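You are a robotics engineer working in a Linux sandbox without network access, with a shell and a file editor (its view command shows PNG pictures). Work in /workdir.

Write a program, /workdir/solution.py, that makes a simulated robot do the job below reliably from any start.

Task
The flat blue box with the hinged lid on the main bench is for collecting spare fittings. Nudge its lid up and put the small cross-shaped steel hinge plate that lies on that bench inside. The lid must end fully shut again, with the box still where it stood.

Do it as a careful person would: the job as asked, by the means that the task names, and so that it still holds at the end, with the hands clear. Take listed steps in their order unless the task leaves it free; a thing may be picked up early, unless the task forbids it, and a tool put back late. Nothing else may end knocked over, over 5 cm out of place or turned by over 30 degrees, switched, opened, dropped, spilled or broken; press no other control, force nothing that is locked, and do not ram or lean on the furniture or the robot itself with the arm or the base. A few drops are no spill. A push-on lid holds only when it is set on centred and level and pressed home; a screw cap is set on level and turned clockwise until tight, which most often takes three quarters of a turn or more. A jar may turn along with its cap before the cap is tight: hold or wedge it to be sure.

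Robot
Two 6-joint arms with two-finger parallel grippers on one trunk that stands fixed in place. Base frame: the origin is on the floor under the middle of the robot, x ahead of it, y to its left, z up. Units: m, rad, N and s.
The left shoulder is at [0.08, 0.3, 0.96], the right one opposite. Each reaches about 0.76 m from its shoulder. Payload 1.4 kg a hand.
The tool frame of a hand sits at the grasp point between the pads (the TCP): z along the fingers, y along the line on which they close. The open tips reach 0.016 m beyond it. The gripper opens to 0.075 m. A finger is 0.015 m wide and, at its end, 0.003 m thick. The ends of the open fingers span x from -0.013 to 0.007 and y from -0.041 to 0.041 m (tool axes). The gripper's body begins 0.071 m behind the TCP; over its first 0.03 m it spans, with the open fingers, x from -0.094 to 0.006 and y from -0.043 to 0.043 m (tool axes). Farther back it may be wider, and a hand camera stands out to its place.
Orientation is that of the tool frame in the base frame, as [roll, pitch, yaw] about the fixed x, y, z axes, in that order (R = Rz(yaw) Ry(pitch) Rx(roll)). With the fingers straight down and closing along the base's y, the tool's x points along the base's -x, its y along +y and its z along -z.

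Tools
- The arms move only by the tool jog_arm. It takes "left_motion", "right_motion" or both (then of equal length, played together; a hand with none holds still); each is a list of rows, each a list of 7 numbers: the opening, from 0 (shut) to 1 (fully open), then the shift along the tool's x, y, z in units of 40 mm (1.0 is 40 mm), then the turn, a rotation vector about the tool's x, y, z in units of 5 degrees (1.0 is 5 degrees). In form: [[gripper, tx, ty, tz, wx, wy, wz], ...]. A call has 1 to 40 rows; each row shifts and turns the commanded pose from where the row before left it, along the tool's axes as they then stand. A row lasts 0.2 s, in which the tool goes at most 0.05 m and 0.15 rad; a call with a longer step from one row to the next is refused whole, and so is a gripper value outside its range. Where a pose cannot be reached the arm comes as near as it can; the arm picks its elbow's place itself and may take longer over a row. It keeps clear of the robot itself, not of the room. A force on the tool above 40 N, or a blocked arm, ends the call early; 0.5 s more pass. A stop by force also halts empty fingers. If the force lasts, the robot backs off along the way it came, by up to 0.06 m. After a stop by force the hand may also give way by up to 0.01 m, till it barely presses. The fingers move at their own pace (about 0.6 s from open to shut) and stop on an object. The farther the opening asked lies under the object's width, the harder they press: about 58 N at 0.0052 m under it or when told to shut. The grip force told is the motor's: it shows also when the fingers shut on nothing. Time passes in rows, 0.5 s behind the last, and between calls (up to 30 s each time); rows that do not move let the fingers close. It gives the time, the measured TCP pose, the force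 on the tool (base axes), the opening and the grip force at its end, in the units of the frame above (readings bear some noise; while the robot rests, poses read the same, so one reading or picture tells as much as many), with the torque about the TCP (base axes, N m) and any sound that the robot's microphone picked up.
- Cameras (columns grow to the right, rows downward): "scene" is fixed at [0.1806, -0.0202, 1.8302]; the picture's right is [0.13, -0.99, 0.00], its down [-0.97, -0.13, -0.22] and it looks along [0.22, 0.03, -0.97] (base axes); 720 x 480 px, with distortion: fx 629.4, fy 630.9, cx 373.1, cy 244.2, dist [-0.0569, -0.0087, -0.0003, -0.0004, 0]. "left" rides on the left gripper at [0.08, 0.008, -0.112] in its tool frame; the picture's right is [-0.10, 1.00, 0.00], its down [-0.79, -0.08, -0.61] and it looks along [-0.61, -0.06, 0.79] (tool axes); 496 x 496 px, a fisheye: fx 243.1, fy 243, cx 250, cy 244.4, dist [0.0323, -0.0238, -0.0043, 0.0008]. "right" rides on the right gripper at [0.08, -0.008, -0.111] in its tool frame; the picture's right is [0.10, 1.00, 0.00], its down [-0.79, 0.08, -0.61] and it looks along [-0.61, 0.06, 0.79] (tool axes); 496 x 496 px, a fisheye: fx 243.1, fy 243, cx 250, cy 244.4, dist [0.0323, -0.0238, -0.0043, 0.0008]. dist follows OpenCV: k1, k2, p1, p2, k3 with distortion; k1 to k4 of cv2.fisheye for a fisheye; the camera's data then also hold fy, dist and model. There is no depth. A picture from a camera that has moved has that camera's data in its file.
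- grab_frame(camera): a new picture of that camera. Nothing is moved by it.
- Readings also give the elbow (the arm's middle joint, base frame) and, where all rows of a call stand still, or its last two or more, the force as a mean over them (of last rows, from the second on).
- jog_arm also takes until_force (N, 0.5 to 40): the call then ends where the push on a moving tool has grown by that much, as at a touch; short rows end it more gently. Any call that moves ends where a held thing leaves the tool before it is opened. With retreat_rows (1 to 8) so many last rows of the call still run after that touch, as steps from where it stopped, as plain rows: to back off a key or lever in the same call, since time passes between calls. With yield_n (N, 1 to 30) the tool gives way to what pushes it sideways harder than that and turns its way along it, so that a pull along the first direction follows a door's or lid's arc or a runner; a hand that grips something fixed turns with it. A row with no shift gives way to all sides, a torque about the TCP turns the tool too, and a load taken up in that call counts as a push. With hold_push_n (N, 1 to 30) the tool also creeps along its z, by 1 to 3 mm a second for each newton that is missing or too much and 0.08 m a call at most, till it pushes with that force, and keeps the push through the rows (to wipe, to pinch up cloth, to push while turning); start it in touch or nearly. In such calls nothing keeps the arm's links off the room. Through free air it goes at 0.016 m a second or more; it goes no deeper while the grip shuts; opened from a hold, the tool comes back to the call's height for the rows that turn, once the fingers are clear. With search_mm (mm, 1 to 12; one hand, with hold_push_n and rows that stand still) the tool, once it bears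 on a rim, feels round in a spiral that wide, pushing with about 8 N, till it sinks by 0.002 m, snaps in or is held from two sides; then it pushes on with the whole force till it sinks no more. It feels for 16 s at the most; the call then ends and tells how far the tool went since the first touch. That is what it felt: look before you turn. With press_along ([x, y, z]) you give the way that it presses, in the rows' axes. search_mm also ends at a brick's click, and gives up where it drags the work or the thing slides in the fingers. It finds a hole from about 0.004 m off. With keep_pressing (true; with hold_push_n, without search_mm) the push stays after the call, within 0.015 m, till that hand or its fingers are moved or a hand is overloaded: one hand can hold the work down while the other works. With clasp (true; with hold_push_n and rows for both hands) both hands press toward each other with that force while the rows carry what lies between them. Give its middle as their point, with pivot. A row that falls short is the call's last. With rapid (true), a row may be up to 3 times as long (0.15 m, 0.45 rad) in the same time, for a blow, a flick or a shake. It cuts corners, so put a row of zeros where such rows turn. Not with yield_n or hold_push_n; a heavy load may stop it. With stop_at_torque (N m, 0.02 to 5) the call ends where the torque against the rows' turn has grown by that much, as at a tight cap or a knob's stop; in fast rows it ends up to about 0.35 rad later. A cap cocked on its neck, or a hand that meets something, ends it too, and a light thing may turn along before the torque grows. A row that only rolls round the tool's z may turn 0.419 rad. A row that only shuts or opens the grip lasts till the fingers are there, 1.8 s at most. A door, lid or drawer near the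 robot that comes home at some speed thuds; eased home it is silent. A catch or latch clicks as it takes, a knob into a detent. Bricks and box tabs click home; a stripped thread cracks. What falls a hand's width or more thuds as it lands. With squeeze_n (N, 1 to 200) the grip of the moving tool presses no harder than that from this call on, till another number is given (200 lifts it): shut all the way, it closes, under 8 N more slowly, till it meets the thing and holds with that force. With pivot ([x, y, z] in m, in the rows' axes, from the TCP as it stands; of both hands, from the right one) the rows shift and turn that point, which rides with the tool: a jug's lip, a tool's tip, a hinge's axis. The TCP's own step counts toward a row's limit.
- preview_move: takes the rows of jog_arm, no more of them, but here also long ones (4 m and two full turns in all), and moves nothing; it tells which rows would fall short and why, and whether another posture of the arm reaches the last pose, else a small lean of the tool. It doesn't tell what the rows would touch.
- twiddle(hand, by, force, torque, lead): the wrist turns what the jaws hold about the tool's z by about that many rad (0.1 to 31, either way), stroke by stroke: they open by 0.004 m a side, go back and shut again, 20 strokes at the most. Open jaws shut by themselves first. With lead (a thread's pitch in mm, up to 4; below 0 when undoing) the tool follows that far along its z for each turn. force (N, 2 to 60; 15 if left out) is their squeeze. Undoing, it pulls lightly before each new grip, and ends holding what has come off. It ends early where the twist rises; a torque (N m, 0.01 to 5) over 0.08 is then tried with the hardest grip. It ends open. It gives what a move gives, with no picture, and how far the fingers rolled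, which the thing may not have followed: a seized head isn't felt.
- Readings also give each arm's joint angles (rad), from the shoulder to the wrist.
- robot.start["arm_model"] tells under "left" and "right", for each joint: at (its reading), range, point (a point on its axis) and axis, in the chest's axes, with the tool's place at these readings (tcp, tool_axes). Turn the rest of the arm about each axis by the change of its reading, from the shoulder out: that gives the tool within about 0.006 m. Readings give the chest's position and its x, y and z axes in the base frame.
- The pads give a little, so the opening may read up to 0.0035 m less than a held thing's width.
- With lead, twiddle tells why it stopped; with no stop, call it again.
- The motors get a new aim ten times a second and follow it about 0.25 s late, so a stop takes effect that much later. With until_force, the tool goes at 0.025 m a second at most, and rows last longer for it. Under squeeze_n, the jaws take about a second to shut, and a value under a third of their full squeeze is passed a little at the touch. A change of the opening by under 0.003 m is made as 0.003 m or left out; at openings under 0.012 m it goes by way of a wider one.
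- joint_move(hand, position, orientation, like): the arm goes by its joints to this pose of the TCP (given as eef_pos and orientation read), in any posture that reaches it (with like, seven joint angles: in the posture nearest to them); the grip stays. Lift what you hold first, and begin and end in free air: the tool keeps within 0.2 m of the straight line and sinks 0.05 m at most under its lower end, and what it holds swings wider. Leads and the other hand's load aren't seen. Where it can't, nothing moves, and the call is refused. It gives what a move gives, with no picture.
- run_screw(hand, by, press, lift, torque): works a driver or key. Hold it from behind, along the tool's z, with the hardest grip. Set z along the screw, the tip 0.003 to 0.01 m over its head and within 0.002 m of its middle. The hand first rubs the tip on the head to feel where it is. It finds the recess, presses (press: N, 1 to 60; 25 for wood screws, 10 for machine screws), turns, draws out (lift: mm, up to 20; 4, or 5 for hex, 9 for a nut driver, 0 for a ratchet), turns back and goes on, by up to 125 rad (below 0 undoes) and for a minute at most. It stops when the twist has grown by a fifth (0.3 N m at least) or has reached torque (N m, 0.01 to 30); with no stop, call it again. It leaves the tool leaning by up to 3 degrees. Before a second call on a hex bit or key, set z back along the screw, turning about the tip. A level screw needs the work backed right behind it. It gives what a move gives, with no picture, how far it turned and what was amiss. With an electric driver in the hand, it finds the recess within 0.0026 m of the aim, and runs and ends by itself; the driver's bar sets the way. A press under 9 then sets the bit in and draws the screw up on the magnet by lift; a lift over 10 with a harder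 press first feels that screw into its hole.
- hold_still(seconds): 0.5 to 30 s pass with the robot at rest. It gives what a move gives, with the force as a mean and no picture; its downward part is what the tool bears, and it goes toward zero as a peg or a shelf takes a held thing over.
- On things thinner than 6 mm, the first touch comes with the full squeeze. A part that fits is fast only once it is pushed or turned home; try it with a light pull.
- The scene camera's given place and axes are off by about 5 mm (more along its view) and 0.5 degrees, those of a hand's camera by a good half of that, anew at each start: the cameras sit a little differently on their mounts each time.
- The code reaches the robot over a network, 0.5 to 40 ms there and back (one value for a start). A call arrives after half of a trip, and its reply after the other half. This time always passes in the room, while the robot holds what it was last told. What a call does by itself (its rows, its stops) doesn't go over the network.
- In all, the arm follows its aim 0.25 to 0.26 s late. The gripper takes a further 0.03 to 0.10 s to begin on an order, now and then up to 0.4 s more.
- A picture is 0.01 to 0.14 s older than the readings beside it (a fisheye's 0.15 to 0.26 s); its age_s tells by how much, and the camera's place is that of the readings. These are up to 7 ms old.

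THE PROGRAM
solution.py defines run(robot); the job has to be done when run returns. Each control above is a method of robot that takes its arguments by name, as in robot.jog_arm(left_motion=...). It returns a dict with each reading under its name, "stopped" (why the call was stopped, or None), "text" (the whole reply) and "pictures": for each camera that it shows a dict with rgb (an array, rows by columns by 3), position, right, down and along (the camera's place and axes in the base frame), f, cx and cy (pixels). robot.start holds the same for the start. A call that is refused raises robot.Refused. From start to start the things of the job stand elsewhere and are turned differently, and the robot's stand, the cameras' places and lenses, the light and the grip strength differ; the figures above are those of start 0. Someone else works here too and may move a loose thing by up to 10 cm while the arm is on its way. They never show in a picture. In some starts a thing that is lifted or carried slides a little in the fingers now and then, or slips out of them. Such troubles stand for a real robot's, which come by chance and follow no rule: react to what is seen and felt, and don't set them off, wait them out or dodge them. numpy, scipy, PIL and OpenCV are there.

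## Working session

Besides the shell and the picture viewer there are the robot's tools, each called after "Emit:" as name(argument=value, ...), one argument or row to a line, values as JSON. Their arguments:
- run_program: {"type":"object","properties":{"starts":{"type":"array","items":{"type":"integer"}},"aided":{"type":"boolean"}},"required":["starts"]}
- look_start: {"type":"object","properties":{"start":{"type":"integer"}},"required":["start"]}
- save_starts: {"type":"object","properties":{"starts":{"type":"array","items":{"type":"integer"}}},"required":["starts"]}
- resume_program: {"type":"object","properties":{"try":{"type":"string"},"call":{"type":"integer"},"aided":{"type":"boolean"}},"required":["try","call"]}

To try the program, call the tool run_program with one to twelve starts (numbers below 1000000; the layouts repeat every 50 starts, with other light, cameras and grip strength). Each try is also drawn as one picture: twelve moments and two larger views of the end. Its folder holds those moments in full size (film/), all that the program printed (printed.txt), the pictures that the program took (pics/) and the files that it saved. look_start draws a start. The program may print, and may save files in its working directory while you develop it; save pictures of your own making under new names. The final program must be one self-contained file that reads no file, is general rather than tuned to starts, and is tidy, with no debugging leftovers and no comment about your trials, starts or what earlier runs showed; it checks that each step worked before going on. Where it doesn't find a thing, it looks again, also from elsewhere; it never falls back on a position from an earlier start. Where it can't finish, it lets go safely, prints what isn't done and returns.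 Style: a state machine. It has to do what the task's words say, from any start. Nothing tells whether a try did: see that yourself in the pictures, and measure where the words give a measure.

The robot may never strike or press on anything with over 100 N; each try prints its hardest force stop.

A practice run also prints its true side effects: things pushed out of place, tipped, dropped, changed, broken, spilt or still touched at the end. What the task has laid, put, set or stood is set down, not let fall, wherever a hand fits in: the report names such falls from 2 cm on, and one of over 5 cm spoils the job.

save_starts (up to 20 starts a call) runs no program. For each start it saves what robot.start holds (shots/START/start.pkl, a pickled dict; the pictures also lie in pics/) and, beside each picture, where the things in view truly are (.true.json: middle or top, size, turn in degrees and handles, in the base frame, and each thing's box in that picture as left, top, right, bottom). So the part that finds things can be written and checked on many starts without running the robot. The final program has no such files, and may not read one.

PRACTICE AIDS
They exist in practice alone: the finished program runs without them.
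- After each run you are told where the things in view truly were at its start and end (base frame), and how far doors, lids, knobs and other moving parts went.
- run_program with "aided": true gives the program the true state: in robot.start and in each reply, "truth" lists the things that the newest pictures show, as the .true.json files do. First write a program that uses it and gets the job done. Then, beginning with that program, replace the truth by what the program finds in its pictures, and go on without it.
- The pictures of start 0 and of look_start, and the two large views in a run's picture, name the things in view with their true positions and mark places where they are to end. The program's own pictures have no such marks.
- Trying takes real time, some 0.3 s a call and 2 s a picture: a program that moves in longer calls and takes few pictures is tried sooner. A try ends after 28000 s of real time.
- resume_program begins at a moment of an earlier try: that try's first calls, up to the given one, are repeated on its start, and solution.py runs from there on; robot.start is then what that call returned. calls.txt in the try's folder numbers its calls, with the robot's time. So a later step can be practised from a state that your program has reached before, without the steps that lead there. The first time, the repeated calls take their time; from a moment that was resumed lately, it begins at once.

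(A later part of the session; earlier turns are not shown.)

```bash
cd /workdir; cat src/g_job.py
```

```text
# ---------------------------------------------------------------- the job

SLIDE_PRESS = 7.0           # N with which each hand bears on the lid to slide the box
WEDGE_V = 0.034             # how far toward the tab the fingertips enter the seam
HEEL = (0.225, 0.035)       # where (box axes) a hand that works at the seam comes nearly down to the bench
FORK_IN = -0.018            # where the forks' tips are, from the lid's side edges
PLATE_MATCH = 0.72          # a picture that matches less than this doesn't show the plate
WIDEST_SEAM = 0.003         # a wider dark band under the lid is a gap
SURE_OF_TAB = 15            # so many edge points tell the tab from the hinge
EASY, FEASIBLE = 0.33, 0.08         # scores of a way to carry the plate

# How often each state may be entered.
STOWING = {"see_plate": 50, "move_box_aside": 4, "bring_box": 16, "unlatch": 6, "raise_lid": 6, "pick_plate": 12}
TRIES = {"start": 1, "recover": 50, "see_box": 90, **STOWING, "put_plate": 12, "put_plate_back": 6,
         "lower_lid": 5, "press_lid": 6, "return_box": 14}


class Job:
    """Each state is a method that returns the name of the next."""

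    def __init__(self, robot):
        self.rig = Rig(robot)
        self.room = Room()
        self.tries = dict(TRIES)
        self.scene = None           # the picture in which the box was last found
        self.home = None            # where the box stood
        self.spot = None            # where it is opened, with its tab toward the robot
        self.tab_votes = 0.0        # the evidence that the tab is on the side where it is taken to be
        self.corrections = 0        # small slides that were made to get the box home
        self.plate = None           # where the plate was last seen on the bench
        self.carry = Carry()
        self.trail = []             # the aims through which the plate has been carried since it was gripped
        self.way_out = {}           # the shifts by which hands in touch with something back off
        self.shut = True
        self.touched = self.carried_in = self.stowed = self.given_up = False

    @property
    def box(self):
        return self.room.box

    @property
    def lid_up(self):
        return self.room.lid_angle > AJAR

    def box_near(self, place, distance, angle):
        return self.box.distance(place) < distance and abs(self.box.turn_to(place)) < angle

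    @property
    def at_home(self):
        """Whether the box stands where it stood; a slight miss that several slides didn't mend is left."""
        slack = 1 + 0.5 * min(self.corrections, 4)
        return self.box_near(self.home, 0.005 * slack, 0.035 * slack)

    @property
    def holding(self):
        return bool(self.trail) and BAR[0] < self.carry.grasp.arm.width < 0.056

    # ---- looking

    def count_tab_votes(self, fit):
        """Weighs on which side the tab is. Tells whether the box was taken the wrong way round."""
        self.tab_votes += fit.tab_votes()
        if self.tab_votes >= -2:
            return False
        self.tab_votes = -self.tab_votes
        self.room.box, self.home = (replace(place, yaw=wrap(place.yaw + np.pi)) for place in (self.box, self.home))
        return True

    def views(self):
        """Pictures of the bench: from above, the same with the arms farther aside, and two from each hand."""
        for wide in (False, True):
            self.park(wide)
            yield self.rig.scene_camera()
        for arm in self.rig.arms:
            for aim in lookouts(arm):
                self.look_out(arm, aim)
                yield self.true_camera(arm, self.rig.hand_camera(arm))
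            self.park()

    def look_out(self, arm, aim):
        self.travel({arm: aim})
        if self.box:
            with suppress(Trouble):
                self.sight(arm)

    def true_camera(self, arm, camera):
        return Fit(camera, arm.read_tcp, self.box, arm.error, np.ones(6)).corrected_camera()

    def sight(self, arm):
        """Finds where a hand truly is, from the box in its picture."""
        camera = self.rig.hand_camera(arm)
        for guess in (arm.error, np.zeros(6)):
            fit = BoxFit(camera, arm.read_tcp, self.box, self.room.lid_angle, guess, [0.012] * 3 + [0.07] * 3)
            if fit.sound and np.linalg.norm(fit.x[:3]) < 0.045:
                if self.shut and self.tab_votes < 3 * SURE_OF_TAB and self.count_tab_votes(fit):
                    raise Trouble("the tab is on the other side")
                arm.error = fit.x
                return fit
        raise Trouble(f"the {arm.name} hand's camera doesn't find the box where it was")

    def sight_both(self):
        for arm in self.rig.arms:
            self.sight(arm)

    def check_lid(self):
        """Looks at the seam from low down, at a corner beside the tab, to tell whether the lid is shut."""
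        for arm in (self.rig.right, self.rig.left):
            spot = self.box.world([0.11 * arm.side, 0.1, 0.1])
            self.travel({arm: Aim(spot, leaning(-0.9 * arm.side, 0.9), FULL_OPENING)})
            height = self.sight(arm).gap_height()
            if height is not None:
                self.shut = height < WIDEST_SEAM
                self.room.lid_angle = 0.0 if self.shut else AJAR
                return
            self.park()
        raise Trouble("the seam is not to be seen")

    def sight_plate(self, arm):
        """Finds where over the bench a hand truly is, from the plate in its picture."""
        camera, near = self.rig.hand_camera(arm), self.plate.centre[:2]
        bench = self.true_camera(arm, camera).without(self.box, self.room.lid_angle)
        plate, _ = find_plate(bench, near - 0.09, near + 0.09)
        guess = arm.error + np.r_[self.plate.centre - plate.centre, np.zeros(3)]
        camera.hidden = bench.hidden
        fit = PlateFit(camera, arm.read_tcp, self.plate, guess, [0.01, 0.01, 1e-5, 1e-4, 1e-4, 0.15])
        change = fit.x - arm.error
        if fit.match < 0.6 or np.linalg.norm(change[:3]) > 0.035 or abs(change[5]) > 0.3:
            raise Trouble("the plate is no longer where it was")
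        arm.error = fit.x

    # ---- moving

    def travel(self, aims):
        """Takes hands through free air to new aims."""
        ways = {arm: joint_way(self.room, arm, aim) for arm, aim in aims.items()}
        count = max(map(len, ways.values()))
        tracks = {}
        for arm, way in ways.items():
            picks = np.minimum(np.arange(count), len(way) - 1)
            tracks[arm] = [(arm.pose_at(q + arm.bias), aims[arm].width) for q in way[picks]]
            arm.aim = aims[arm]
        stopped = self.rig.play(tracks)
        if stopped:
            raise Trouble(f"a hand was stopped on its way ({stopped})")

    def park(self, wide=False):
        aims = {arm: parked(arm, wide) for arm in self.rig.arms}
        aims = {arm: aim for arm, aim in aims.items() if np.linalg.norm(aim.tip - arm.aim.tip) > 0.01}
        if aims:
            self.travel(aims)
        for arm in aims:
            if arm.astray or arm.steps_to((arm.read_tcp, arm.read_axes)) > 0.7:
                self.rig.rejoin(arm)

    def back_off(self):
        """Takes the force off the hands and draws them out of touch."""
        way_out, self.way_out = self.way_out, {}
        if way_out:
            self.rig.move({arm: Aim(arm.tip, arm.aim.axes, arm.aim.width) for arm in way_out}, 3)
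            self.rig.settle({arm: arm.aim.moved(shift) for arm, shift in way_out.items()}, 0.008, tries=4)

    def drag(self, aims_at):
        """Fingertips that hover near aims_at(0) bear down there and move on to aims_at(1)."""
        rig, first, last = self.rig, aims_at(0.0), aims_at(1.0)
        rig.settle({arm: aim.moved(0.012 * UP) for arm, aim in first.items()}, 0.0025)
        self.way_out = {arm: 0.035 * aim.back for arm, aim in first.items()}
        lead = {arm: 0.002 * UP for arm in first}
        count = int(max(np.linalg.norm(last[arm].tip - first[arm].tip) for arm in first) / 0.035) + 1
        for step in range(count + 6):
            aims = aims_at(min(step / count, 1.0))
            stopped = rig.move({arm: aim.moved(lead[arm], force=-SLIDE_PRESS * UP) for arm, aim in aims.items()},
                               5 if step == 0 else 1)
            if step == 0:
                heights = {arm: min(arm.tip[2], aim.tip[2]) for arm, aim in aims.items()}
            misses = {arm: (aim.tip - arm.tip) * [1, 1, 0] for arm, aim in aims.items()}
            worst = max(map(np.linalg.norm, misses.values()))
            off_the_lid = any(arm.tip[2] < height - 0.012 for arm, height in heights.items())
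            if stopped or off_the_lid or worst > 0.045 or step >= count and worst < 0.002:
                break
            for arm in first:
                lead[arm] += 0.8 * misses[arm]
        rig.move({arm: replace(arm.aim, tip=np.r_[arm.tip[:2], arm.aim.tip[2]]) for arm in first}, 2)
        self.back_off()

    def slide(self, end):
        """The hands bear on the lid and take the box along, toward this end."""
        start = self.box
        end, bearing = plan_slide(self.rig.arms, start, end)
        length = max(np.linalg.norm(end.world(spot) - start.world(spot)) for spot, _ in bearing.values())
        stretch = 1 + 0.004 / max(length, 0.008)        # the fingers give, so the box trails them

        def aims_at(share):
            place = start.toward(end, share * stretch)
            return {arm: Aim(place.world(spot), axes) for arm, (spot, axes) in bearing.items()}

        self.travel({arm: aim.backed(0.04) for arm, aim in aims_at(0).items()})
        for arm in bearing:
            self.sight(arm)
        self.touched = True
        self.drag(aims_at)
        self.room.box = end
        return "see_box"

    def next_slide(self, goal):
        """The next place on the way to a goal. The box is turned far only at the work spot, which has room."""
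        turning = self.box.turn_to(goal)
        if abs(turning) < 0.3:
            return goal
        if self.box.distance(self.spot) > 0.03:
            return replace(self.spot, yaw=self.box.yaw)
        return replace(self.spot, yaw=self.box.yaw + turning / np.ceil(abs(turning) / 1.15))

    def touch_down(self, arm, aim, force):
        """Lowers a hand to an aim, and on till it bears on what is there. Tells by how much it misses the aim."""
        self.rig.settle({arm: aim.moved(0.011 * UP)})
        self.rig.settle({arm: aim}, 0.002, rows=3, tries=2)
        if self.rig.move({arm: replace(aim, force=-force * UP)}, 4):
            raise Trouble("the hand was stopped as it came down")
        return aim.tip - arm.tip

    # ---- deciding

    def gap_to_plate(self, end):
        """How near to the plate's middle the box comes on its way to this end."""
        return min(Room(box=self.box.toward(end, share)).ground_gap(self.plate.centre)
                   for share in np.linspace(0.1, 1, 10))

    def plate_in_the_way(self):
        """Whether the box or a hand's heel would meet the plate, or too little room would be left to take it."""
        u, v, _ = self.spot.local(self.plate.centre)
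        if (self.gap_to_plate(replace(self.spot, yaw=self.box.yaw)) < 0.045 or np.hypot(u, v) < 0.175
                or np.hypot(abs(u) - HEEL[0], v - HEEL[1]) < 0.065):
            return True
        room = Room(self.room.edge, self.spot, WIDE_OPEN)
        return plan_carry(room, self.rig.arms, self.plate, floor_points(self.spot)).score < EASY

    def plan_fetch(self, box):
        """The way to take the plate to a free place within easy reach, with the box standing here."""
        return plan_carry(replace(self.room, box=box), self.rig.arms, self.plate, waiting_points(self.spot, self.scene))

    def place_aside(self):
        """A place near the box's way at which it leaves more room round the plate, or None."""
        box = self.box
        places = [Place(x, y, box.yaw) for x in (self.spot.x, box.x) for y in (0.0, box.y - 0.06, box.y + 0.06)]
        places = [place for place in places if box.distance(place) > 0.03 and place.y > min(self.home.y, 0) - 0.07]
        if not self.plate:
            return places[0]
        least_gap = min(0.04, self.room.ground_gap(self.plate.centre))
        options = best_first((self.plan_fetch(place).score - 1.5 * self.carry.score, place)
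                             for place in places if self.gap_to_plate(place) >= least_gap)
        return options[0][1] if options else None

    def next_to_tidy(self):
        if self.lid_up:
            return "lower_lid"
        if not self.shut and self.tries["press_lid"]:
            return "press_lid"
        return None if self.at_home else "return_box"

    def next_with_lid_up(self):
        if not self.plate:
            return "lower_lid"
        self.carry = plan_carry(self.room, self.rig.arms, self.plate, floor_points(self.box))
        if self.carry.score < 0.7 * EASY:
            self.carry = max(self.carry, self.plan_fetch(self.box), key=lambda carry: carry.score)
        return "pick_plate" if self.carry.score > FEASIBLE else "lower_lid"

    def next_with_lid_down(self):
        if not self.plate:
            return "move_box_aside"
        if self.plate_in_the_way():
            self.carry = self.plan_fetch(self.box)
            if self.carry.score < EASY and self.tries["move_box_aside"] and self.place_aside():
                return "move_box_aside"
            if self.carry.grasp:
                return "pick_plate"
            print("the plate is out of reach")
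            self.given_up = True
            return self.next_to_tidy()
        slack = 1 if self.shut else 1.6
        miss = abs(self.box.x - self.spot.x), abs(self.box.y - self.spot.y), abs(self.box.turn_to(self.spot))
        if (miss > slack * np.array([0.012, 0.025, 0.06])).any():
            return "bring_box"
        return "unlatch" if self.shut else "raise_lid"

    # ---- states

    def start(self):
        self.rig.move({arm: arm.aim.moved(0.1 * UP) for arm in self.rig.arms})
        return "see_box"

    def see_box(self):
        """Finds the box and its lid, with the hands away."""
        for camera in self.views():
            fit = find_box(camera, self.box, may_be_open=not self.shut)
            if fit:
                break
        else:
            raise Trouble("the box is not to be seen")
        self.scene, self.room.box, self.room.lid_angle = camera, fit.place(), fit.lid_angle
        self.park()
        if not self.touched:
            self.home, self.room.edge = self.box, find_bench_edge(camera, self.box)
            self.spot = Place(max(self.room.edge + 0.062, 0.48), 0.0, np.pi / 2)
        if self.shut:
            self.count_tab_votes(fit)
        if not self.given_up and (self.lid_up or not self.stowed):
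            return "see_plate"
        return self.next_to_tidy()

    def see_plate(self):
        """Finds the plate, in the box or on the bench, and picks the next step toward stowing it."""
        self.plate = None
        for camera in chain([self.scene], self.views()):
            self.stowed = self.carried_in and self.lid_up and plate_in_box(camera, self.box) > PLATE_MATCH
            plate, match = find_plate(camera.without(self.box, self.room.lid_angle),
                                      (self.room.edge - 0.04, BENCH_LOW[1]), BENCH_HIGH)
            if self.stowed or match > PLATE_MATCH:
                self.plate = None if self.stowed else plate
                break
        self.park()
        return self.next_with_lid_up() if self.lid_up else self.next_with_lid_down()

    def move_box_aside(self):
        return self.slide(self.place_aside())

    def bring_box(self):
        return self.slide(self.next_slide(self.spot))

    def come_beside(self, aims):
        """Brings both hands in from the sides, to just short of these aims."""
        out = {arm: outward(self.box, arm) for arm in aims}
        self.travel({arm: aim.moved(0.06 * out[arm] - 0.02 * AHEAD + 0.005 * UP) for arm, aim in aims.items()})
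        self.sight_both()
        self.rig.settle({arm: aim.moved(0.018 * out[arm]) for arm, aim in aims.items()}, 0.003)
        with suppress(Trouble) if self.lid_up else nullcontext():
            self.sight_both()
        self.way_out = {arm: 0.045 * out[arm] + 0.022 * UP for arm in aims}
        self.rig.settle({arm: aim.moved(0.004 * out[arm]) for arm, aim in aims.items()})

    def unlatch(self):
        """A fingertip on either side wedges into the seam and nudges the lid off its catch."""
        wedges = {arm: side_aim(self.box, arm, 0.0, WEDGE_V, 0.051, 45, 25, 0.04, 8) for arm in self.rig.arms}
        self.come_beside(wedges)
        if self.tab_votes < SURE_OF_TAB:
            raise Trouble("the tab can't be told from the hinge")
        self.touched, self.shut = True, False
        pinch = Pinch(self.rig, self.box, wedges)
        pinch.seat(12)
        pinch.wedge(range(14, 29 if self.tries["unlatch"] == TRIES["unlatch"] - 1 else 35, 2))
        self.back_off()
        return "see_box"

    def forks(self, *pose):
        return {arm: fork_aim(self.box, arm, *pose) for arm in self.rig.arms}

    def swing_lid(self, poses):
        for pose in poses:
            self.rig.settle(self.forks(*pose), 0.003, rows=2, tries=2)

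    def raise_lid(self):
        """The lower fingers slip into the gap and take the lid round to its stop."""
        self.check_lid()
        if self.shut:
            raise Trouble("the lid is still on its catch")
        self.come_beside(self.forks(6, 0.0))
        Pinch(self.rig, self.box, self.forks(6, 0.0)).seat(8)
        self.swing_lid([(7, -0.006), (10, -0.009), (13, -0.013)])
        self.swing_lid([(degrees, FORK_IN) for degrees in range(17, 98, 8)])
        self.back_off()
        return "see_box"

    def lower_lid(self):
        """The forks pull the standing lid over and ease it down onto its catch.

        The upper fingers rise with the lid, and the lower ones rise as they leave the rim: else the box comes along."""
        arms = self.rig.arms
        self.come_beside(self.forks(93, 0.008, 0.046))
        self.swing_lid([(93, FORK_IN, 0.046), (82, FORK_IN, 0.048)])
        pull = [self.forks(degrees, FORK_IN, radius) for degrees, radius in (
            (77, 0.051), (72, 0.055), (67, 0.06), (63, 0.064), (59, 0.07), (55, 0.077), (51, 0.084), (47, 0.09))]
        if self.rig.follow({arm: [aims[arm] for aims in pull] for arm in arms}):
            raise Trouble("the hands were stopped at the lid")
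        self.swing_lid([(degrees, FORK_IN) for degrees in range(41, 16, -8)] + [(11, -0.014), (7, -0.008), (4, -0.003)])
        self.rig.follow({arm: [arm.aim.moved(0.025 * outward(self.box, arm) + 0.028 * UP)] for arm in arms})
        self.way_out = {arm: 0.02 * outward(self.box, arm) + 0.015 * UP for arm in arms}
        self.back_off()
        return "see_box"

    def pick_plate(self):
        """Comes down astride the plate till the fingertips touch, which tells their true height, and grips."""
        rig, arm, aim = self.rig, self.carry.grasp.arm, self.carry.grasp.aim
        if not arm.error.any():
            self.look_out(arm, lookouts(arm)[0])
        error_by_box = arm.error.copy()
        self.travel({arm: aim.backed(0.06)})
        self.sight_plate(arm)
        self.way_out = {arm: 0.04 * aim.back}
        for _ in range(3):
            rig.settle({arm: aim.backed(0.028)}, 0.003)
            self.sight_plate(arm)
            miss = self.touch_down(arm, aim, 5)
            arm.error[2] += miss[2]
            if np.linalg.norm(miss) < 0.005:
                break
        self.trail = [self.carry.way[0]]
        rig.move({arm: replace(aim, width=0.0, force=-3 * UP)})
        rig.rest()
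        rig.settle({arm: self.trail[0]}, 0.004, 3)
        if not self.holding:
            raise Trouble("the plate is not in the fingers")
        arm.error = np.r_[error_by_box[:2], arm.error[2], error_by_box[3:]]
        return "put_plate"

    def set_down(self, aim):
        arm = self.carry.grasp.arm
        self.touch_down(arm, aim, 3)
        self.open_hand(arm)
        self.back_off()
        return "see_box"

    def open_hand(self, arm):
        self.rig.move({arm: replace(arm.aim, width=arm.width + 0.018, force=0.5 * arm.aim.force)}, 4)
        self.trail, self.way_out = [], {arm: 0.06 * UP}

    def put_plate(self):
        """Carries the plate along its way, into the box or to a free place, and sets it down."""
        arm, put = self.carry.grasp.arm, self.carry.put
        into_box = self.room.ground_gap(put.tip) < 0
        self.carried_in |= into_box
        for aim in self.carry.way[1:]:
            self.trail.append(aim)
            self.rig.settle({arm: aim}, 0.004)
            if not self.holding:
                raise Trouble("the plate has slipped out")
            if into_box and self.room.ground_gap(aim.tip) < 0.05:
                with suppress(Trouble):
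                    self.sight(arm)
        return self.set_down(put)

    def put_plate_back(self):
        grasp = self.carry.grasp
        for aim in self.trail[::-1]:
            self.rig.settle({grasp.arm: aim}, 0.004)
            self.trail = self.trail[:-1] or self.trail
        return self.set_down(grasp.putting(grasp.plate.centre, grasp.aim.axes))

    def press_lid(self):
        """Both hands press the lid home near its tab, harder and harder till the catch clicks."""
        rig, box = self.rig, self.box
        if not self.box_near(self.spot, 0.035, 0.2):
            return self.slide(self.next_slide(self.spot))
        self.room.lid_angle = AJAR
        pairs = [(1.0, [with_lid([arm.side * u, 0.04, LID_TOP], AJAR) for arm in rig.arms]) for u in (0.075, 0.06)]
        _, bearing = plan_bearing(rig.arms, [box], pairs, steep=0.6)
        if not bearing:
            raise Trouble("the lid can't be reached with both hands")
        aims = {arm: Aim(box.world(spot), axes) for arm, (spot, axes) in bearing.items()}
        self.travel({arm: aim.backed(0.04) for arm, aim in aims.items()})
        self.sight_both()
        rig.settle({arm: aim.moved(0.012 * UP) for arm, aim in aims.items()}, 0.003)
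        self.way_out = {arm: 0.045 * aim.back for arm, aim in aims.items()}
        rig.clicked = False
        for force in range(3, 22, 2):
            if rig.move({arm: replace(aim, force=-force * UP) for arm, aim in aims.items()}, 3) or rig.clicked:
                break
        self.back_off()
        self.park()
        self.check_lid()
        if not self.shut:
            raise Trouble("the lid didn't catch")
        return "see_box"

    def return_box(self):
        self.corrections += self.box_near(self.home, 0.03, 0.2)
        return self.slide(self.next_slide(self.home))

    # ---- running the states

    def recover(self):
        """Gets the hands empty and out of touch, and gives the state to go on with."""
        if self.holding:
            return "put_plate_back"
        if self.trail:
            self.trail, self.way_out = [], {self.carry.grasp.arm: 0.05 * UP}
        self.back_off()
        for arm in self.rig.arms:
            arm.forget_error()
        return "see_box"

    def step(self, state):
        """Runs a state, or finds the way on when it has been tried too often."""
        if not self.tries[state]:
            self.given_up = True
            return "see_box" if state in STOWING else None
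        self.tries[state] -= 1
        try:
            return getattr(self, state)()
        except (Trouble, self.rig.robot.Refused) as trouble:
            print(f"{state}: {trouble}")
            return "recover"

    def let_go(self):
        if self.holding:
            self.open_hand(self.carry.grasp.arm)
        self.back_off()
        self.park()

    def left_undone(self):
        checks = (("the plate is not in the box", self.stowed), ("the lid is not shut", self.shut),
                  ("the box is not back in its place", not self.touched or self.at_home))
        return [words for words, done in checks if not done]


def run(robot):
    job, state = Job(robot), "start"
    try:
        while state:
            state = job.step(state)
        job.let_go()
    except (Trouble, robot.Refused) as trouble:
        print(f"the hands could not be taken clear: {trouble}")
    undone = job.left_undone()
    if undone:
        print("Not done: " + "; ".join(undone))
    else:
        print("Done: the plate is in the box, which is shut and stands where it stood.")
```

```bash
cd /workdir; cat src/f_plan.py; cat dev/x8.py; cat dev/bld.sh; ls runs | tail -15
```

```text
# ---------------------------------------------------------------- planning

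@lru_cache(maxsize=256)
def hand_points(width):
    """Points all over the gripper's skin, in tool axes."""
    solids = gripper_solids(width)
    return np.vstack([np.linspace(solid, np.roll(solid, shift, 0), 3, endpoint=False).reshape(-1, 3)
                      for solid in solids for shift in (1, 2, 4)])


def block_gap(points, low, high):
    beyond = np.maximum(low - points, points - high)
    return np.linalg.norm(np.maximum(beyond, 0), axis=1) + np.minimum(beyond.max(1), 0)


@dataclass
class Room:
    """What the hands have to keep clear of."""
    edge: float = BENCH_LOW[0]
    box: Place = None
    lid_angle: float = 0.0

    def box_gap(self, points):
        local, half = self.box.local(points), np.array([HALF_LENGTH, HALF_WIDTH + 0.004, 0])
        base = block_gap(local, -half, half + SEAM * UP)
        hollow = -block_gap(local, [-0.091, -0.055, -1], [0.091, 0.055, 1])
        lid = block_gap(with_lid(local, -self.lid_angle), -half + SEAM * UP, half + LID_TOP * UP)
        return min(np.maximum(base, hollow).min(), lid.min())

    def ground_gap(self, point):
        """How far a point lies beside the box, seen from above."""
        half = np.array([HALF_LENGTH, HALF_WIDTH, 9])
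        return block_gap(self.box.local([point]), -half, half)[0]

    def gap(self, points):
        bench = block_gap(points, [self.edge, -9, 0], [9, 9, BENCH]).min()
        return min(bench, self.box_gap(points)) if self.box else bench

    def gap_at(self, side, q, skin):
        tcp, axes, joints = forward(side, q)
        return min(self.gap(skin @ axes.T + tcp), self.gap(np.array(joints[2:])) - 0.045)


def parked(arm, wide=False):
    """An aim beside the bench, out of the scene camera's way."""
    heading = arm.side * (1.1 if wide else 0.65)
    return Aim(arm_base(arm.side) + rot_z(heading) @ [0.29, 0, 0.04], leaning(heading, 0.25), FULL_OPENING)


def lookouts(arm):
    """Aims high over the bench, from which the hand's camera looks down on its middle and on its side."""
    return [Aim(np.array([x, y * arm.side, BENCH + height]), leaning(-heading * arm.side, tilt), FULL_OPENING)
            for x, y, height, heading, tilt in ((0.5, 0.17, 0.24, 0.3, 0.85), (0.45, 0.3, 0.15, 0.0, 0.35))]


def joint_way(room, arm, aim):
    """Joint angles that lead from where the arm is to an aim, past the bench and the box."""
    if inverse(arm.side, aim.tcp, aim.axes)[1] < -0.03:
        raise Trouble(f"the {arm.name} arm can't reach")
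    start, end = arm.q, arm.joints(aim)
    skin = hand_points(max(arm.aim.width, aim.width))

    def raised(q, height):
        tcp, axes, _ = forward(arm.side, q)
        for share in (1.0, 0.6, 0.3):
            other, margin = inverse(arm.side, tcp + share * height * UP, axes)
            if margin > 0.02:
                return other
        return q

    def through(*vias):
        stops = [start, *vias, end]
        return np.vstack([np.linspace(a, b, int(abs(b - a).max() / 0.1) + 2)[1:] for a, b in zip(stops, stops[1:])])

    def gap(way):
        return min(room.gap_at(arm.side, q, skin) for q in way)

    wanted = min(0.04, gap([start]), gap([end])) - 0.004
    ways = [through()] + [through(raised(start, h), raised(end, h)) for h in (0.03, 0.07, 0.12)]
    ways.append(through(raised(start, 0.07), arm.joints(parked(arm)), raised(end, 0.07)))
    return max(ways, key=lambda way: min(gap(way), wanted))


def bearing_attitudes(arm, places, spot, steep):
    """The best ways to bear on a spot of the lid (box axes) at all these places: score, axes and the arm's balls.

    Fingers that lie flatter than these tilts have no grip on the lid. A hand that is rolled aside reaches farther."""
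    skin = hand_points(0.0)
    skin = skin[skin[:, 2] < -0.03]
    tips = [place.world(spot) for place in places]
    reach = np.mean(tips, 0) - arm_base(arm.side)
    chosen = []
    for roll in np.radians([0, 95, -95]):
        found = []
        for heading in np.arctan2(reach[1], reach[0]) - arm.side * np.radians([0, 20, 40]):
            for tilt, grip in zip(np.radians([15, 22, 30, 35, 39]), [1, 1, 1, 1, 0.8]):
                aims = [Aim(tip, leaning(heading, tilt, roll)) for tip in tips]
                poses = [inverse(arm.side, aim.tcp, aim.axes) for aim in aims]
                ease = min((min(margin for _, margin in poses) - 0.08) / 0.27, 1.0)
                score = grip * ease * (1 - steep * tilt) * (1 - 0.1 * abs(roll))
                if score > 0 and all(Room(box=place).gap(skin @ aim.axes.T + aim.tcp) > 0.012
                                     for place, aim in zip(places, aims)):
                    found.append((score, aims[0].axes, [arm_balls(arm.side, q, 0.0) for q, _ in poses]))
        chosen += sorted(found, key=lambda option: -option[0])[:5]
    return sorted(chosen, key=lambda option: -option[0])


def plan_bearing(arms, places, pairs, steep=0.2):
    """Picks one of these (merit, spots on the lid), and how the hands bear on it at all these places.

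    Gives a score (1 is ample room and reach, 0 is none) and for each arm its spot and axes."""
    attitudes = lru_cache(None)(lambda arm, spot: bearing_attitudes(arm, places, spot, steep))
    best_score, best = 0.0, None
    for merit, spots in sorted(pairs, key=lambda pair: -pair[0]):
        lefts, rights = (attitudes(arm, tuple(spot)) for arm, spot in zip(arms, spots))
        for left, right in ((left, right) for left in lefts for right in rights):
            if merit * min(left[0], right[0]) > best_score:
                room = (min(map(clearance, left[2], right[2])) - 0.012) / 0.04
                score = merit * min(left[0], right[0], room)
                if score > best_score:
                    best_score, best = score, dict(zip(arms, zip(spots, (left[1], right[1]))))
    return best_score, best


def slide_spots(start, end):
    """Pairs of spots on the lid by which the box is slid without slipping or tipping, each with its merit."""
    spots = np.vstack([box_ring(LID_TOP, 0.026, 3), corners([-0.028, 0, 0.028], [-0.0425, 0.0425], [LID_TOP]),
                       corners([-0.0785, 0.0785], [0], [LID_TOP])])
    heading = unit(start.local(end.centre)) * min(start.distance(end) / 0.02, 1.0)
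    least = np.interp(abs(start.turn_to(end)), [0.05, 0.3], [0.08, 0.14])
    pairs = []
    for left, right in ((left, right) for left in spots for right in spots):
        spacing, pressure = np.linalg.norm(left - right), 0.85 * (left + right) / 2 + 0.033 * heading
        if spacing > least and (abs(pressure[:2]) < [0.085, 0.052]).all() and (start.axes @ (left - right))[1] > -0.03:
            pairs.append((1 + 5 * (spacing - 0.16) - 2 * np.linalg.norm(left[:2] + right[:2]), (left, right)))
    return pairs


def plan_slide(arms, start, end):
    """How far toward the end the box can be slid in one go, and how the hands bear on it for that.

    Where only one hand reaches it, that hand bears on the lid's middle, and the box keeps its heading."""
    plans = []
    for share in (1.0, 0.7, 0.4):
        places = [start.toward(end, share * k) for k in (0, 0.5, 1)]
        if share == 1 or start.distance(places[-1]) > 0.04 or abs(start.turn_to(places[-1])) > 0.12:
            score, bearing = plan_bearing(arms, places, slide_spots(start, places[-1]))
            if score > 0.3:
                return places[-1], bearing
            plans.append((score * np.sqrt(share), places[-1], bearing))
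    places, middle = [start, replace(end, yaw=start.yaw)], LID_TOP * UP
    merit = 0.25 if start.distance(end) > 0.005 and abs(start.turn_to(end)) < 0.3 else 0.01
    for arm in arms:
        plans += [(merit * score, places[-1], {arm: (middle, axes)})
                  for score, axes, _ in bearing_attitudes(arm, places, middle, 0.2)]
    _, end, bearing = max(plans, key=lambda plan: plan[0])
    if not bearing:
        raise Trouble("the box is out of reach")
    return end, bearing


def outward(box, arm):
    """The normal of the short wall on this arm's side, with the tab facing the robot."""
    return arm.side * box.axes[:, 0]


def side_aim(box, arm, beyond, v, w, tilt, swing, width, stand_off=0.0):
    """Puts the corner of the lower fingertip at (v, w), so far beyond the arm's short wall.

    The fingers tilt toward the wall and swing toward the hinge; the upper finger stands off the wall."""
    out, back = outward(box, arm), -box.axes[:, 1]
    tilt, swing, stand_off = np.radians([tilt, swing, stand_off])
    axes = frame(np.cos(tilt) * (back * np.sin(swing) - UP * np.cos(swing)) - out * np.sin(tilt), -out)
    upper = np.sign(axes[:, 1] @ back)
    axes = turn(np.cross(upper * axes[:, 1], out) * stand_off) @ axes
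    contact = np.array([0.005, -upper * (width / 2 + 0.0015), 0])
    corner = box.world([0, v, w]) + out * (HALF_LENGTH + beyond)
    return Aim(corner - axes @ contact, axes, width, contact=contact)


def fork_aim(box, arm, degrees, beyond, radius=None):
    """The open hand as a fork on the lid's side edge, its lower finger this far round the hinge."""
    last_swing = np.interp(box.x, [0.5, 0.55], [22, 33])        # fingers that point ahead reach farther
    usual_radius, tilt, swing, stand_off = (np.interp(degrees, [15, 90], ends)
                                            for ends in ([0.088, 0.078], [50, 44], [35, last_swing], [0, 9]))
    _, v, w = HINGE + rot_x(np.radians(degrees)) @ [0, radius or usual_radius, 0]
    beyond -= FULL_OPENING * np.sin(np.radians(stand_off))
    return side_aim(box, arm, beyond, v, w, tilt, swing, FULL_OPENING, stand_off)


@dataclass(frozen=True)
class Grasp:
    """A way to take the plate by its bar."""
    arm: Arm
    plate: Place
    skew: float             # 0: by the bar's ends; a quarter turn: by its sides, standing on the wing
    tilt: float

    @property
    def on_wing(self):
        return abs(np.sin(self.skew)) > 0.9

    @property
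    def aim(self):
        height = 0.001 + 0.006 * abs(np.sin(self.tilt)) + WING[2] * self.on_wing
        across = abs(np.array([np.sin(self.skew), np.cos(self.skew), 0]))
        span = 2 * (BAR[0] if self.on_wing else max(BAR @ across, WING @ across))
        return Aim(self.plate.centre + height * UP, leaning(self.plate.yaw + self.skew, self.tilt), span + 0.022)

    def held(self, aim):
        """A ring round the foot of the plate, when the hand that holds it is at this aim."""
        ring = 0.026 * turn(np.arange(8)[:, None] * UP * np.pi / 4) @ AHEAD
        return (self.plate.centre + ring - self.aim.tip) @ self.aim.axes @ aim.axes.T + aim.tip

    def putting(self, point, axes):
        """The aim at which the held plate touches down on this point."""
        aim = Aim(point, axes)
        return aim.moved((point[2] - self.held(aim)[:, 2].min()) * UP)


@dataclass(frozen=True)
class Carry:
    """How the plate is taken, the way that it goes, and where it is set down."""
    score: float = 0.0
    grasp: Grasp = None
    way: list = None
    put: Aim = None


def room_for(room, arm, aims):
    """1 where the arm has ample reach and room at all these aims, 0 or less where it has none."""
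    score = 1.0
    for aim in aims:
        margin = inverse(arm.side, aim.tcp, aim.axes)[1]
        if margin < 0.04:
            return 0.0
        skin = hand_points(round(aim.width, 3))
        points = skin @ aim.axes.T + aim.tcp
        score = min(score, margin / 0.25, room.box_gap(points) / 0.02,
                    (points[skin[:, 2] < -0.04, 2].min() - BENCH) / 0.02)
    return score


def best_first(options):
    return sorted((option for option in options if option[0] > 0.05), key=lambda option: -option[0])


def plan_grasps(room, arms, plate):
    """The best grasp for each arm and skew, with its score."""
    found = []
    for arm in arms:
        for degrees in np.add.outer([0, 180], [-45, -30, -15, 0, 15, 30, 45, 75, 90, 105]).ravel():
            grasps = [Grasp(arm, plate, np.radians(degrees), tilt) for tilt in np.radians(np.arange(-11, 47, 3))]
            merit = 1 - 0.4 * abs(np.sin(2 * grasps[0].skew)) - 0.05 * grasps[0].on_wing
            found += best_first((merit * (1 - 0.6 * abs(grasp.tilt - 0.15))
                                 * room_for(room, arm, [grasp.aim, grasp.aim.backed(0.05)]), grasp)
                                for grasp in grasps)[:1]
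    return best_first(found)


def plan_puts(room, grasp, points):
    """Aims at which the held plate can be set down on one of these points, with their scores."""
    options = []
    for point in points:
        reach = point - arm_base(grasp.arm.side)
        for swing in np.radians(np.arange(-80, 81, 20)):
            for tilt in np.radians(np.arange(-10, 41, 5)):
                merit = 1 - abs(tilt - grasp.tilt) - 0.1 * abs(swing)
                if merit > 0.4:
                    aim = grasp.putting(point, leaning(np.arctan2(reach[1], reach[0]) + swing, tilt))
                    opened = replace(aim, width=grasp.aim.width)
                    options.append((merit * room_for(room, grasp.arm, [opened, opened.moved(0.06 * UP)]), aim))
    return best_first(options)


def carry_way(room, grasp, put):
    """Aims that take the held plate low over the bench, and just over the box's walls, to above the put."""
    way = []
    for share in np.linspace(0, 1, 7):
        aim = grasp.aim.toward(put, share)
        height = np.interp(room.ground_gap(aim.tip), [0.06, 0.1], [SEAM + 0.011, 0.015])
        way.append(grasp.putting(np.r_[aim.tip[:2], BENCH + height], aim.axes))
    return way


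def plan_carry(room, arms, plate, points):
    """The best way to take the plate to one of these points; it scores 0 if there is none."""
    best = Carry()
    for grasp_score, grasp in plan_grasps(room, arms, plate)[:10]:
        for put_score, put in plan_puts(room, grasp, points)[:12] if grasp_score > best.score else ():
            way = carry_way(room, grasp, put)
            free = min(room_for(room, grasp.arm, [replace(aim, width=0.036) for aim in way]) * 1.5,
                       min(room.box_gap(grasp.held(aim)) for aim in way) / 0.006, 1.0)
            if grasp_score * put_score * free > best.score:
                best = Carry(grasp_score * put_score * free, grasp, way, put)
    return best


def floor_points(box):
    return box.world([[u, 0.008, FLOOR] for u in (-0.03, 0, 0.03)])


def waiting_points(spot, camera):
    """Free places left of the work spot where the plate is within easy reach; if it can be, in the camera's view."""
    points = spot.centre + [[0.05, 0.24, 0], [0.06, 0.21, 0], [0.03, 0.29, 0], [-0.01, 0.31, 0]]
    shown = camera.shows(points)
    return points[shown] if shown.any() else points
def resume_fix(robot): pass
def pose(o,h): return np.array(o[h+'_eef_pos']),Rotation.from_euler('xyz',o[h+'_orientation']).as_matrix()
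def show(t,o,b):
    s=''
    for h,sd in SIDES.items():
        p,R=pose(o,h);c=min((p+R@(TIP+[.005,k*.039,0]) for k in(1,-1)),key=lambda c:c[2]);s+=' | %s %s F%s'%(h[0],mm(b.local(c)),nn(o[h+'_ft_force']))
    builtins.print(t,SPY.say()[:60],s)
def main(robot):
    o=robot.hold_still(seconds=.5);P=[robot.grab_frame(camera=h)['pictures'][h]['rgb'] for h in SIDES];robot.grab_frame(camera='scene');b=SPY.box()
    show('before',o,b)
    for n,d in WAY:
        o=robot.jog_arm(**{h+'_motion':[[1,*(pose(o,h)[1].T@(sd*b.axes[:,0]*d[0]+UP*d[1])/.04/n),0,0,0]]*n for h,sd in SIDES.items()});show('out',o,b)
    P+=[robot.grab_frame(camera=h)['pictures'][h]['rgb'] for h in SIDES];cv2.imwrite('views.png',np.hstack(P)[...,::-1])
WAY=[(1,(.025,.03)),(2,(.015,.015))]
#!/bin/bash
cd /workdir; if [ -z "$1" ]; then cat src/[a-g]_*.py > solution.py; else cat src/[a-g]_*.py dev/z_dev.py dev/$1 > solution.py; fi
089_start2007
090_start2001
091_start2018
092_start3000
092_start3009
092_start3013
092_start3016
092_start3032
092_start3035
092_start3036
092_start3037
092_start3039
092_start3040
092_start3043
092_start3046
```

```bash
cd /workdir; ls runs/092_start3046 runs/092_start3046/film; cat runs/092_start3046/printed.txt; sed -n '285,335p' runs/092_start3046/calls.txt | cut -c1-260; cat dev/z_dev.py; cat dev/audit.py; cat dev/ver.py
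```

```text
runs/092_start3046:
calls.txt
film
film.png
pics
printed.txt
solution.py

runs/092_start3046/film:
00_0s.png
01_29s.png
02_74s.png
03_103s.png
04_141s.png
05_190s.png
06_270s.png
07_345s.png
08_413s.png
09_479s.png
10_535s.png
11_589s.png
pick_plate: the plate is no longer where it was
Done: the plate is in the box, which is shut and stands where it stood.
285 338.8 s jog_arm
286 339.5 s jog_arm
287 345.1 s jog_arm
288 345.1 s grab_frame
289 350.5 s jog_arm
290 351.7 s hold_still
291 351.7 s grab_frame
292 351.8 s grab_frame
293 353.2 s jog_arm
294 354.4 s hold_still
295 354.4 s grab_frame
296 354.6 s grab_frame
297 355.6 s jog_arm
298 356.5 s jog_arm
299 357.2 s jog_arm
300 357.9 s jog_arm
301 358.6 s jog_arm
302 359.4 s jog_arm
303 360.5 s jog_arm
304 361.2 s jog_arm
305 362.1 s jog_arm
306 362.9 s jog_arm
307 365.1 s jog_arm
308 366.2 s jog_arm
309 366.9 s jog_arm
310 367.8 s jog_arm
311 368.5 s jog_arm
312 369.4 s jog_arm
313 370.1 s jog_arm
314 371.0 s jog_arm
315 371.9 s jog_arm
316 372.6 s jog_arm
317 373.6 s jog_arm
318 374.4 s jog_arm
319 375.3 s jog_arm
320 376.0 s jog_arm
321 376.9 s jog_arm
322 377.9 s jog_arm
323 379.1 s jog_arm
324 379.8 s jog_arm
325 380.5 s jog_arm
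326 384.0 s jog_arm
327 384.0 s grab_frame
328 390.3 s jog_arm
329 391.5 s hold_still
330 391.5 s grab_frame
331 391.7 s grab_frame
332 393.3 s jog_arm
333 394.1 s jog_arm
334 394.8 s jog_arm
335 395.5 s jog_arm


# ======== development wrapper ========
import pickle, time
np.set_printoptions(precision=4,suppress=True,linewidth=200)
class Spy:
    def __init__(s,robot):
        s.r=robot;s.start=robot.start;s.Refused=robot.Refused;s.log=[('start',{},robot.start)];s.truth=robot.start.get('truth');s.t=0
    def __getattr__(s,name):
        def f(**k):
            o=getattr(s.r,name)(**k);s.log.append((name,k,o));s.truth=o.get('truth') or s.truth;s.t=o.get('time_s',s.t)
            if o.get('stopped') or 'short' in o['text']: print('!!',len(s.log)-1,str(o['stopped'])[:100],[l[:160] for l in o['text'].split('\n') if 'short' in l])
            for l in o['text'].split('\n'):
                if 'heard' in l: print('   ',len(s.log)-1,l[:60])
            return o
        return f
    def thing(s,n): return next((x for x in s.truth or [] if x['name']==n and 'centre' in x),None)
    def box(s):
        B,L=s.thing('lunch box'),s.thing('lunch box lid')
        if not B or not L: return None
        d=np.array(L['pivot'])-B['centre'];y=np.arctan2(-d[1],-d[0])-np.pi/2;ax=L['axis'];y2=np.arctan2(ax[1],ax[0])
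        return Place(*B['centre'][:2],y+wrap(y2-y,np.pi))
    def lid(s): return (s.thing('lunch box lid') or {}).get('now')
    def say(s):
        b=s.box();P=s.thing('hinge plate')
        return '#%d t%.0f '%(len(s.log)-1,s.t)+('' if b is None else 'true %s lid %s tilt %s'%(fp(b),s.lid(),s.thing('lunch box')['tilt']))+('' if P is None else ' plate %s t%s'%(P['centre'],P['tilt']))
def fp(b): return 'None' if b is None else '(%.0f %.0f %.1f)'%(b.x*1e3,b.y*1e3,np.degrees(b.yaw))
def mm(v): return '['+' '.join('%.0f'%x for x in np.asarray(v)*1e3)+']'
def nn(v): return '['+' '.join('%.0f'%x for x in np.asarray(v))+']'
def drawfit(fit,name):
    cam=fit.camera;im=cv2.resize(cam.rgb[...,::-1].copy(),None,fx=2,fy=2,interpolation=cv2.INTER_CUBIC)
    for S in fit.solids:
        cv2.drawContours(im,[c*2 for c in cv2.findContours(cam.mask([fit.in_camera(S,fit.x)]),cv2.RETR_LIST,cv2.CHAIN_APPROX_NONE)[0]],-1,(0,0,255),1)
    for R,c in((fit.edge_rays,(0,255,0)),(fit.seam_rays,(0,255,255))):
        for p in cam.pixels(R) if len(R) else []: cv2.circle(im,tuple(((p+.5)*2).astype(int)),1,c,-1)
    cv2.drawContours(im,[c*2 for c in cv2.findContours(cam.hidden,cv2.RETR_LIST,cv2.CHAIN_APPROX_NONE)[0]],-1,(255,0,255),1)
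    cv2.imwrite(name,im)
SPY=None;JOB=None;DRAW=False
def after(cls,name,fn):
    old=getattr(cls,name)
    def new(self,*a,**k):
        try: r=old(self,*a,**k)
        except Trouble as e: print('TROUBLE in',name,e,SPY.say());raise
        fn(self,r,*a,**k);return r
    setattr(cls,name,new)
_ji=Job.__init__
def _init(self,robot):
    global JOB;JOB=self;_ji(self,robot)
Job.__init__=_init
_bi=BoxFit.__init__
def _binit(self,*a,**k):
    _bi(self,*a,**k)
    if self.camera.fisheye and (DRAW or not self.sound) or not self.camera.fisheye and self.lid_angle and DRAW: drawfit(self,'fit%03d.png'%(len(SPY.log)-1))
BoxFit.__init__=_binit
_run=run
def run(robot):
    global SPY;SPY=Spy(robot);t=time.process_time()
    resume_fix(SPY)
    try: main(SPY)
    finally: pickle.dump(SPY.log,open('log.pkl','wb'));print('end',SPY.say(),'cpu %.0f'%(time.process_time()-t))
def main(robot): _run(robot)
def resume_fix(robot):
    "a resumed run has no start pictures"
    if 'left' not in robot.start.get('pictures',{}):
        robot.start=dict(robot.start);P={}
        for h in SIDES: P[h]=robot.grab_frame(camera=h)['pictures'][h]
        robot.start['pictures']=P
import builtins
_out=[]
def print(*a,**k):
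    _out.append(' '.join(map(str,a)))
_run2=run
def run(robot):
    try: _run2(robot)
    finally:
        open('full.txt','w').write('\n'.join(_out))
        builtins.print(' / '.join(l[:70] for l in _out if l.split(':')[0] in TRIES or l.startswith(('!!','Done','Not done','end')))[-600:])
"""python dev/audit.py RUNPREFIX: the box's and the plate's whole track from the scene pictures"""
import sys,json,glob
exec(open('/workdir/dev/cand_092.py').read().split('def run(robot)')[0])
def cam(f):
    d=json.load(open(f[:-3]+'json'));d['rgb']=cv2.imread(f)[...,::-1].copy();return Camera(d)
for d in sorted(glob.glob('/workdir/runs/%s*'%sys.argv[1])):
    F=sorted(glob.glob(d+'/pics/*_scene.png'))[1:];b=None;T=[];P=[]
    for f in F:
        c=cam(f);fit=find_box(c,b,b is not None)
        if not fit: T.append(None);continue
        b=fit.place();T.append((b,fit.lid_angle>1))
        if not any(t and t[1] for t in T[:-1]) or fit.lid_angle>1:
            p,m=find_plate(c.without(b,fit.lid_angle),(.33,-.4),(.72,.5))
            if m>.72 and(not P or p.distance(P[-1])>.006): P.append(p)
        if fit.lid_angle<1 and not any(t and t[1] for t in T) and len(T)>1 and 0: pass
    k=[i for i,t in enumerate(T) if t and t[1]]
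    s=' '.join('?' if not(a and z) else ('O' if z[1] else 'L' if a[1] else '')+'%.0f/%.0f'%(a[0].distance(z[0])*1e3,abs(np.degrees(wrap(a[0].turn_to(z[0]),np.pi)))) for a,z in zip(T,T[1:]))
    print(d.split('start')[-1],s,'| plate',' '.join('(%.0f %.0f)'%(p.x*1e3,p.y*1e3) for p in P),'| JM',open(d+'/calls.txt').read().count('joint_move'),flush=True)
"""python dev/ver.py RUNPREFIX: start / last open view / end of each try, and the box's shift"""
import sys,json,glob
exec(open('/workdir/solution.py').read().split('def run(robot)')[0])
def cam(f):
    d=json.load(open(f[:-3]+'json'));d['rgb']=cv2.imread(f)[...,::-1].copy();return Camera(d)
def crop(c,p,t):
    im=PlanView(c,BENCH+.03,p.centre[:2]-.15,p.centre[:2]+.15,.0012).rgb[::-1,::-1,::-1][:250,:250].copy();cv2.putText(im,t,(4,16),0,.5,(0,0,0),2);return im
rows=[]
for d in sorted(glob.glob('/workdir/runs/%s*'%sys.argv[1])):
    F=sorted(glob.glob(d+'/pics/*_scene.png'));a,z=cam(F[1]),cam(F[-1]);p=find_box(a,None,False).place();q=find_box(z,p,False).place()
    spot=Place(max(find_bench_edge(a,p)+.062,.48),0,np.pi/2);op=None
    for f in F[::-1]:
        c=cam(f);fit=find_box(c,spot,True)
        if fit and fit.lid_angle>1: op=(c,fit.place(),f[-13:-10]);break
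    n=d.split('start')[-1];print(n,'shift %.1f mm, turn %.1f deg'%(p.distance(q)*1e3,np.degrees(p.turn_to(q))),'open view',op and op[2])
    rows.append(np.hstack([crop(a,p,n+' start'),crop(op[0],op[1],'open '+op[2]),crop(z,p,'end')]))
rows+=[0*rows[0]]*(len(rows)%2);cv2.imwrite('/tmp/ver.png',np.vstack([np.hstack(rows[i:i+2]) for i in range(0,len(rows),2)]))
```

```bash
cd /workdir; dev/bld.sh x8.py; tail -5 solution.py | cut -c1-200
```

```text
    show('before',o,b)
    for n,d in WAY:
        o=robot.jog_arm(**{h+'_motion':[[1,*(pose(o,h)[1].T@(sd*b.axes[:,0]*d[0]+UP*d[1])/.04/n),0,0,0]]*n for h,sd in SIDES.items()});show('out',o,b)
    P+=[robot.grab_frame(camera=h)['pictures'][h]['rgb'] for h in SIDES];cv2.imwrite('views.png',np.hstack(P)[...,::-1])
WAY=[(1,(.025,.03)),(2,(.015,.015))]
```

Emit:
resume_program(
  try="092_start3046",
  call=320,
  aided=true,
)

```text
start 3046: the program ran to its end; ended at 379 s after 8 calls; force stops 0; side effects: lunch box was pushed out of place; picture: runs/093_start3046/film.png
truly, at the start (base frame, m): hinge plate middle [0.436, 0.164, 0.884], turned 19.0 degrees; lunch box top [0.48, -0.047, 0.884], turned 131.0 degrees; round knob middle [0.585, -0.224, 0.892], turned 90.0 degrees; lunch box middle [0.48, -0.047, 0.901], turned 131.0 degrees; lunch box lid middle [0.482, -0.045, 0.947], turned to -0.0 degrees (shut 0.0, open 105.0); freshly glued block middle [0.46, 0.64, 0.905], turned -88.0 degrees; freshly glued block middle [0.52, 0.64, 0.905], turned -90.0 degrees; dark pine sample middle [0.625, 0.59, 0.89], turned -87.0 degrees
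truly, at the end (base frame, m): lunch box lid middle [0.492, -0.021, 0.95], turned to 2.6 degrees (shut 0.0, open 105.0); round knob middle [0.585, -0.224, 0.892], turned 90.0 degrees; lunch box middle [0.494, -0.021, 0.902], turned -92.0 degrees; right runner screw middle [0.79, 0.19, 0.896], slid to 0.014 (shut 0.0, open 0.014); marked drawer front middle [0.79, -0.08, 0.901], turned -90.0 degrees; middle runner screw middle [0.79, 0.3, 0.91], slid to 0.0 (shut 0.0, open 0.014); filled trim board middle [0.75, -0.4, 0.889], turned -88.0 degrees; left runner screw middle [0.79, 0.41, 0.91], slid to 0.0 (shut 0.0, open 0.014)
truly, parts that move: lunch box lid turns from 0 (shut) to 105 (open) degrees: -0 at the start, -0 to 105 on the way, 2.6 at the end; right runner screw slides from 0 (shut) to 14 (open) mm: 14 at the start, 14 to 14 on the way, 14 at the end; middle runner screw slides from 0 (shut) to 14 (open) mm: 0 at the start, 0 to 0 on the way, 0 at the end; left runner screw slides from 0 (shut) to 14 (open) mm: 0 at the start, 0 to 0 on the way, 0 at the end; cordless drill chuck turns from 0 (shut) to 360 (open) degrees: 0 at the start, 0 to 0 on the way, 0 at the end; glue gun switch turns from -25 (shut) to 25 (open) degrees: -25 at the start, -25 to -25 on the way, -25 at the end; cordless screwdriver chuck turns from 0 (shut) to 360 (open) degrees: -0 at the start, -0 to -0 on the way, -0 at the end
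before #4 t377 true (498 6 88.9) lid 10.1 tilt 0  | l [100 13 47] F[-2 -1 -0] | r [-93 18 53] F[-1 2 3]
out #5 t378 true (494 -21 88.3) lid 10.0 tilt 0  | l [126 16 63] F[2 -1 -2] | r [-122 24 55] F[-1 1 -4]
out #6 t379 true (494 -21 88.3) lid 2.6 tilt 0  | l [141 15 78] F[1 -2 -3] | r [-138 22 72] F[-2 2 -2]
end #8 t379 true (494 -21 88.3) lid 2.6 tilt 0 cpu 0
```

```bash
cd /workdir; ls runs/093_start3046; dev/bld.sh; md5sum solution.py
```

```text
calls.txt
film
film.png
full.txt
log.pkl
pics
printed.txt
solution.py
views.png
7b7a3e60715e33d54f25cc732aed31ca  solution.py
```

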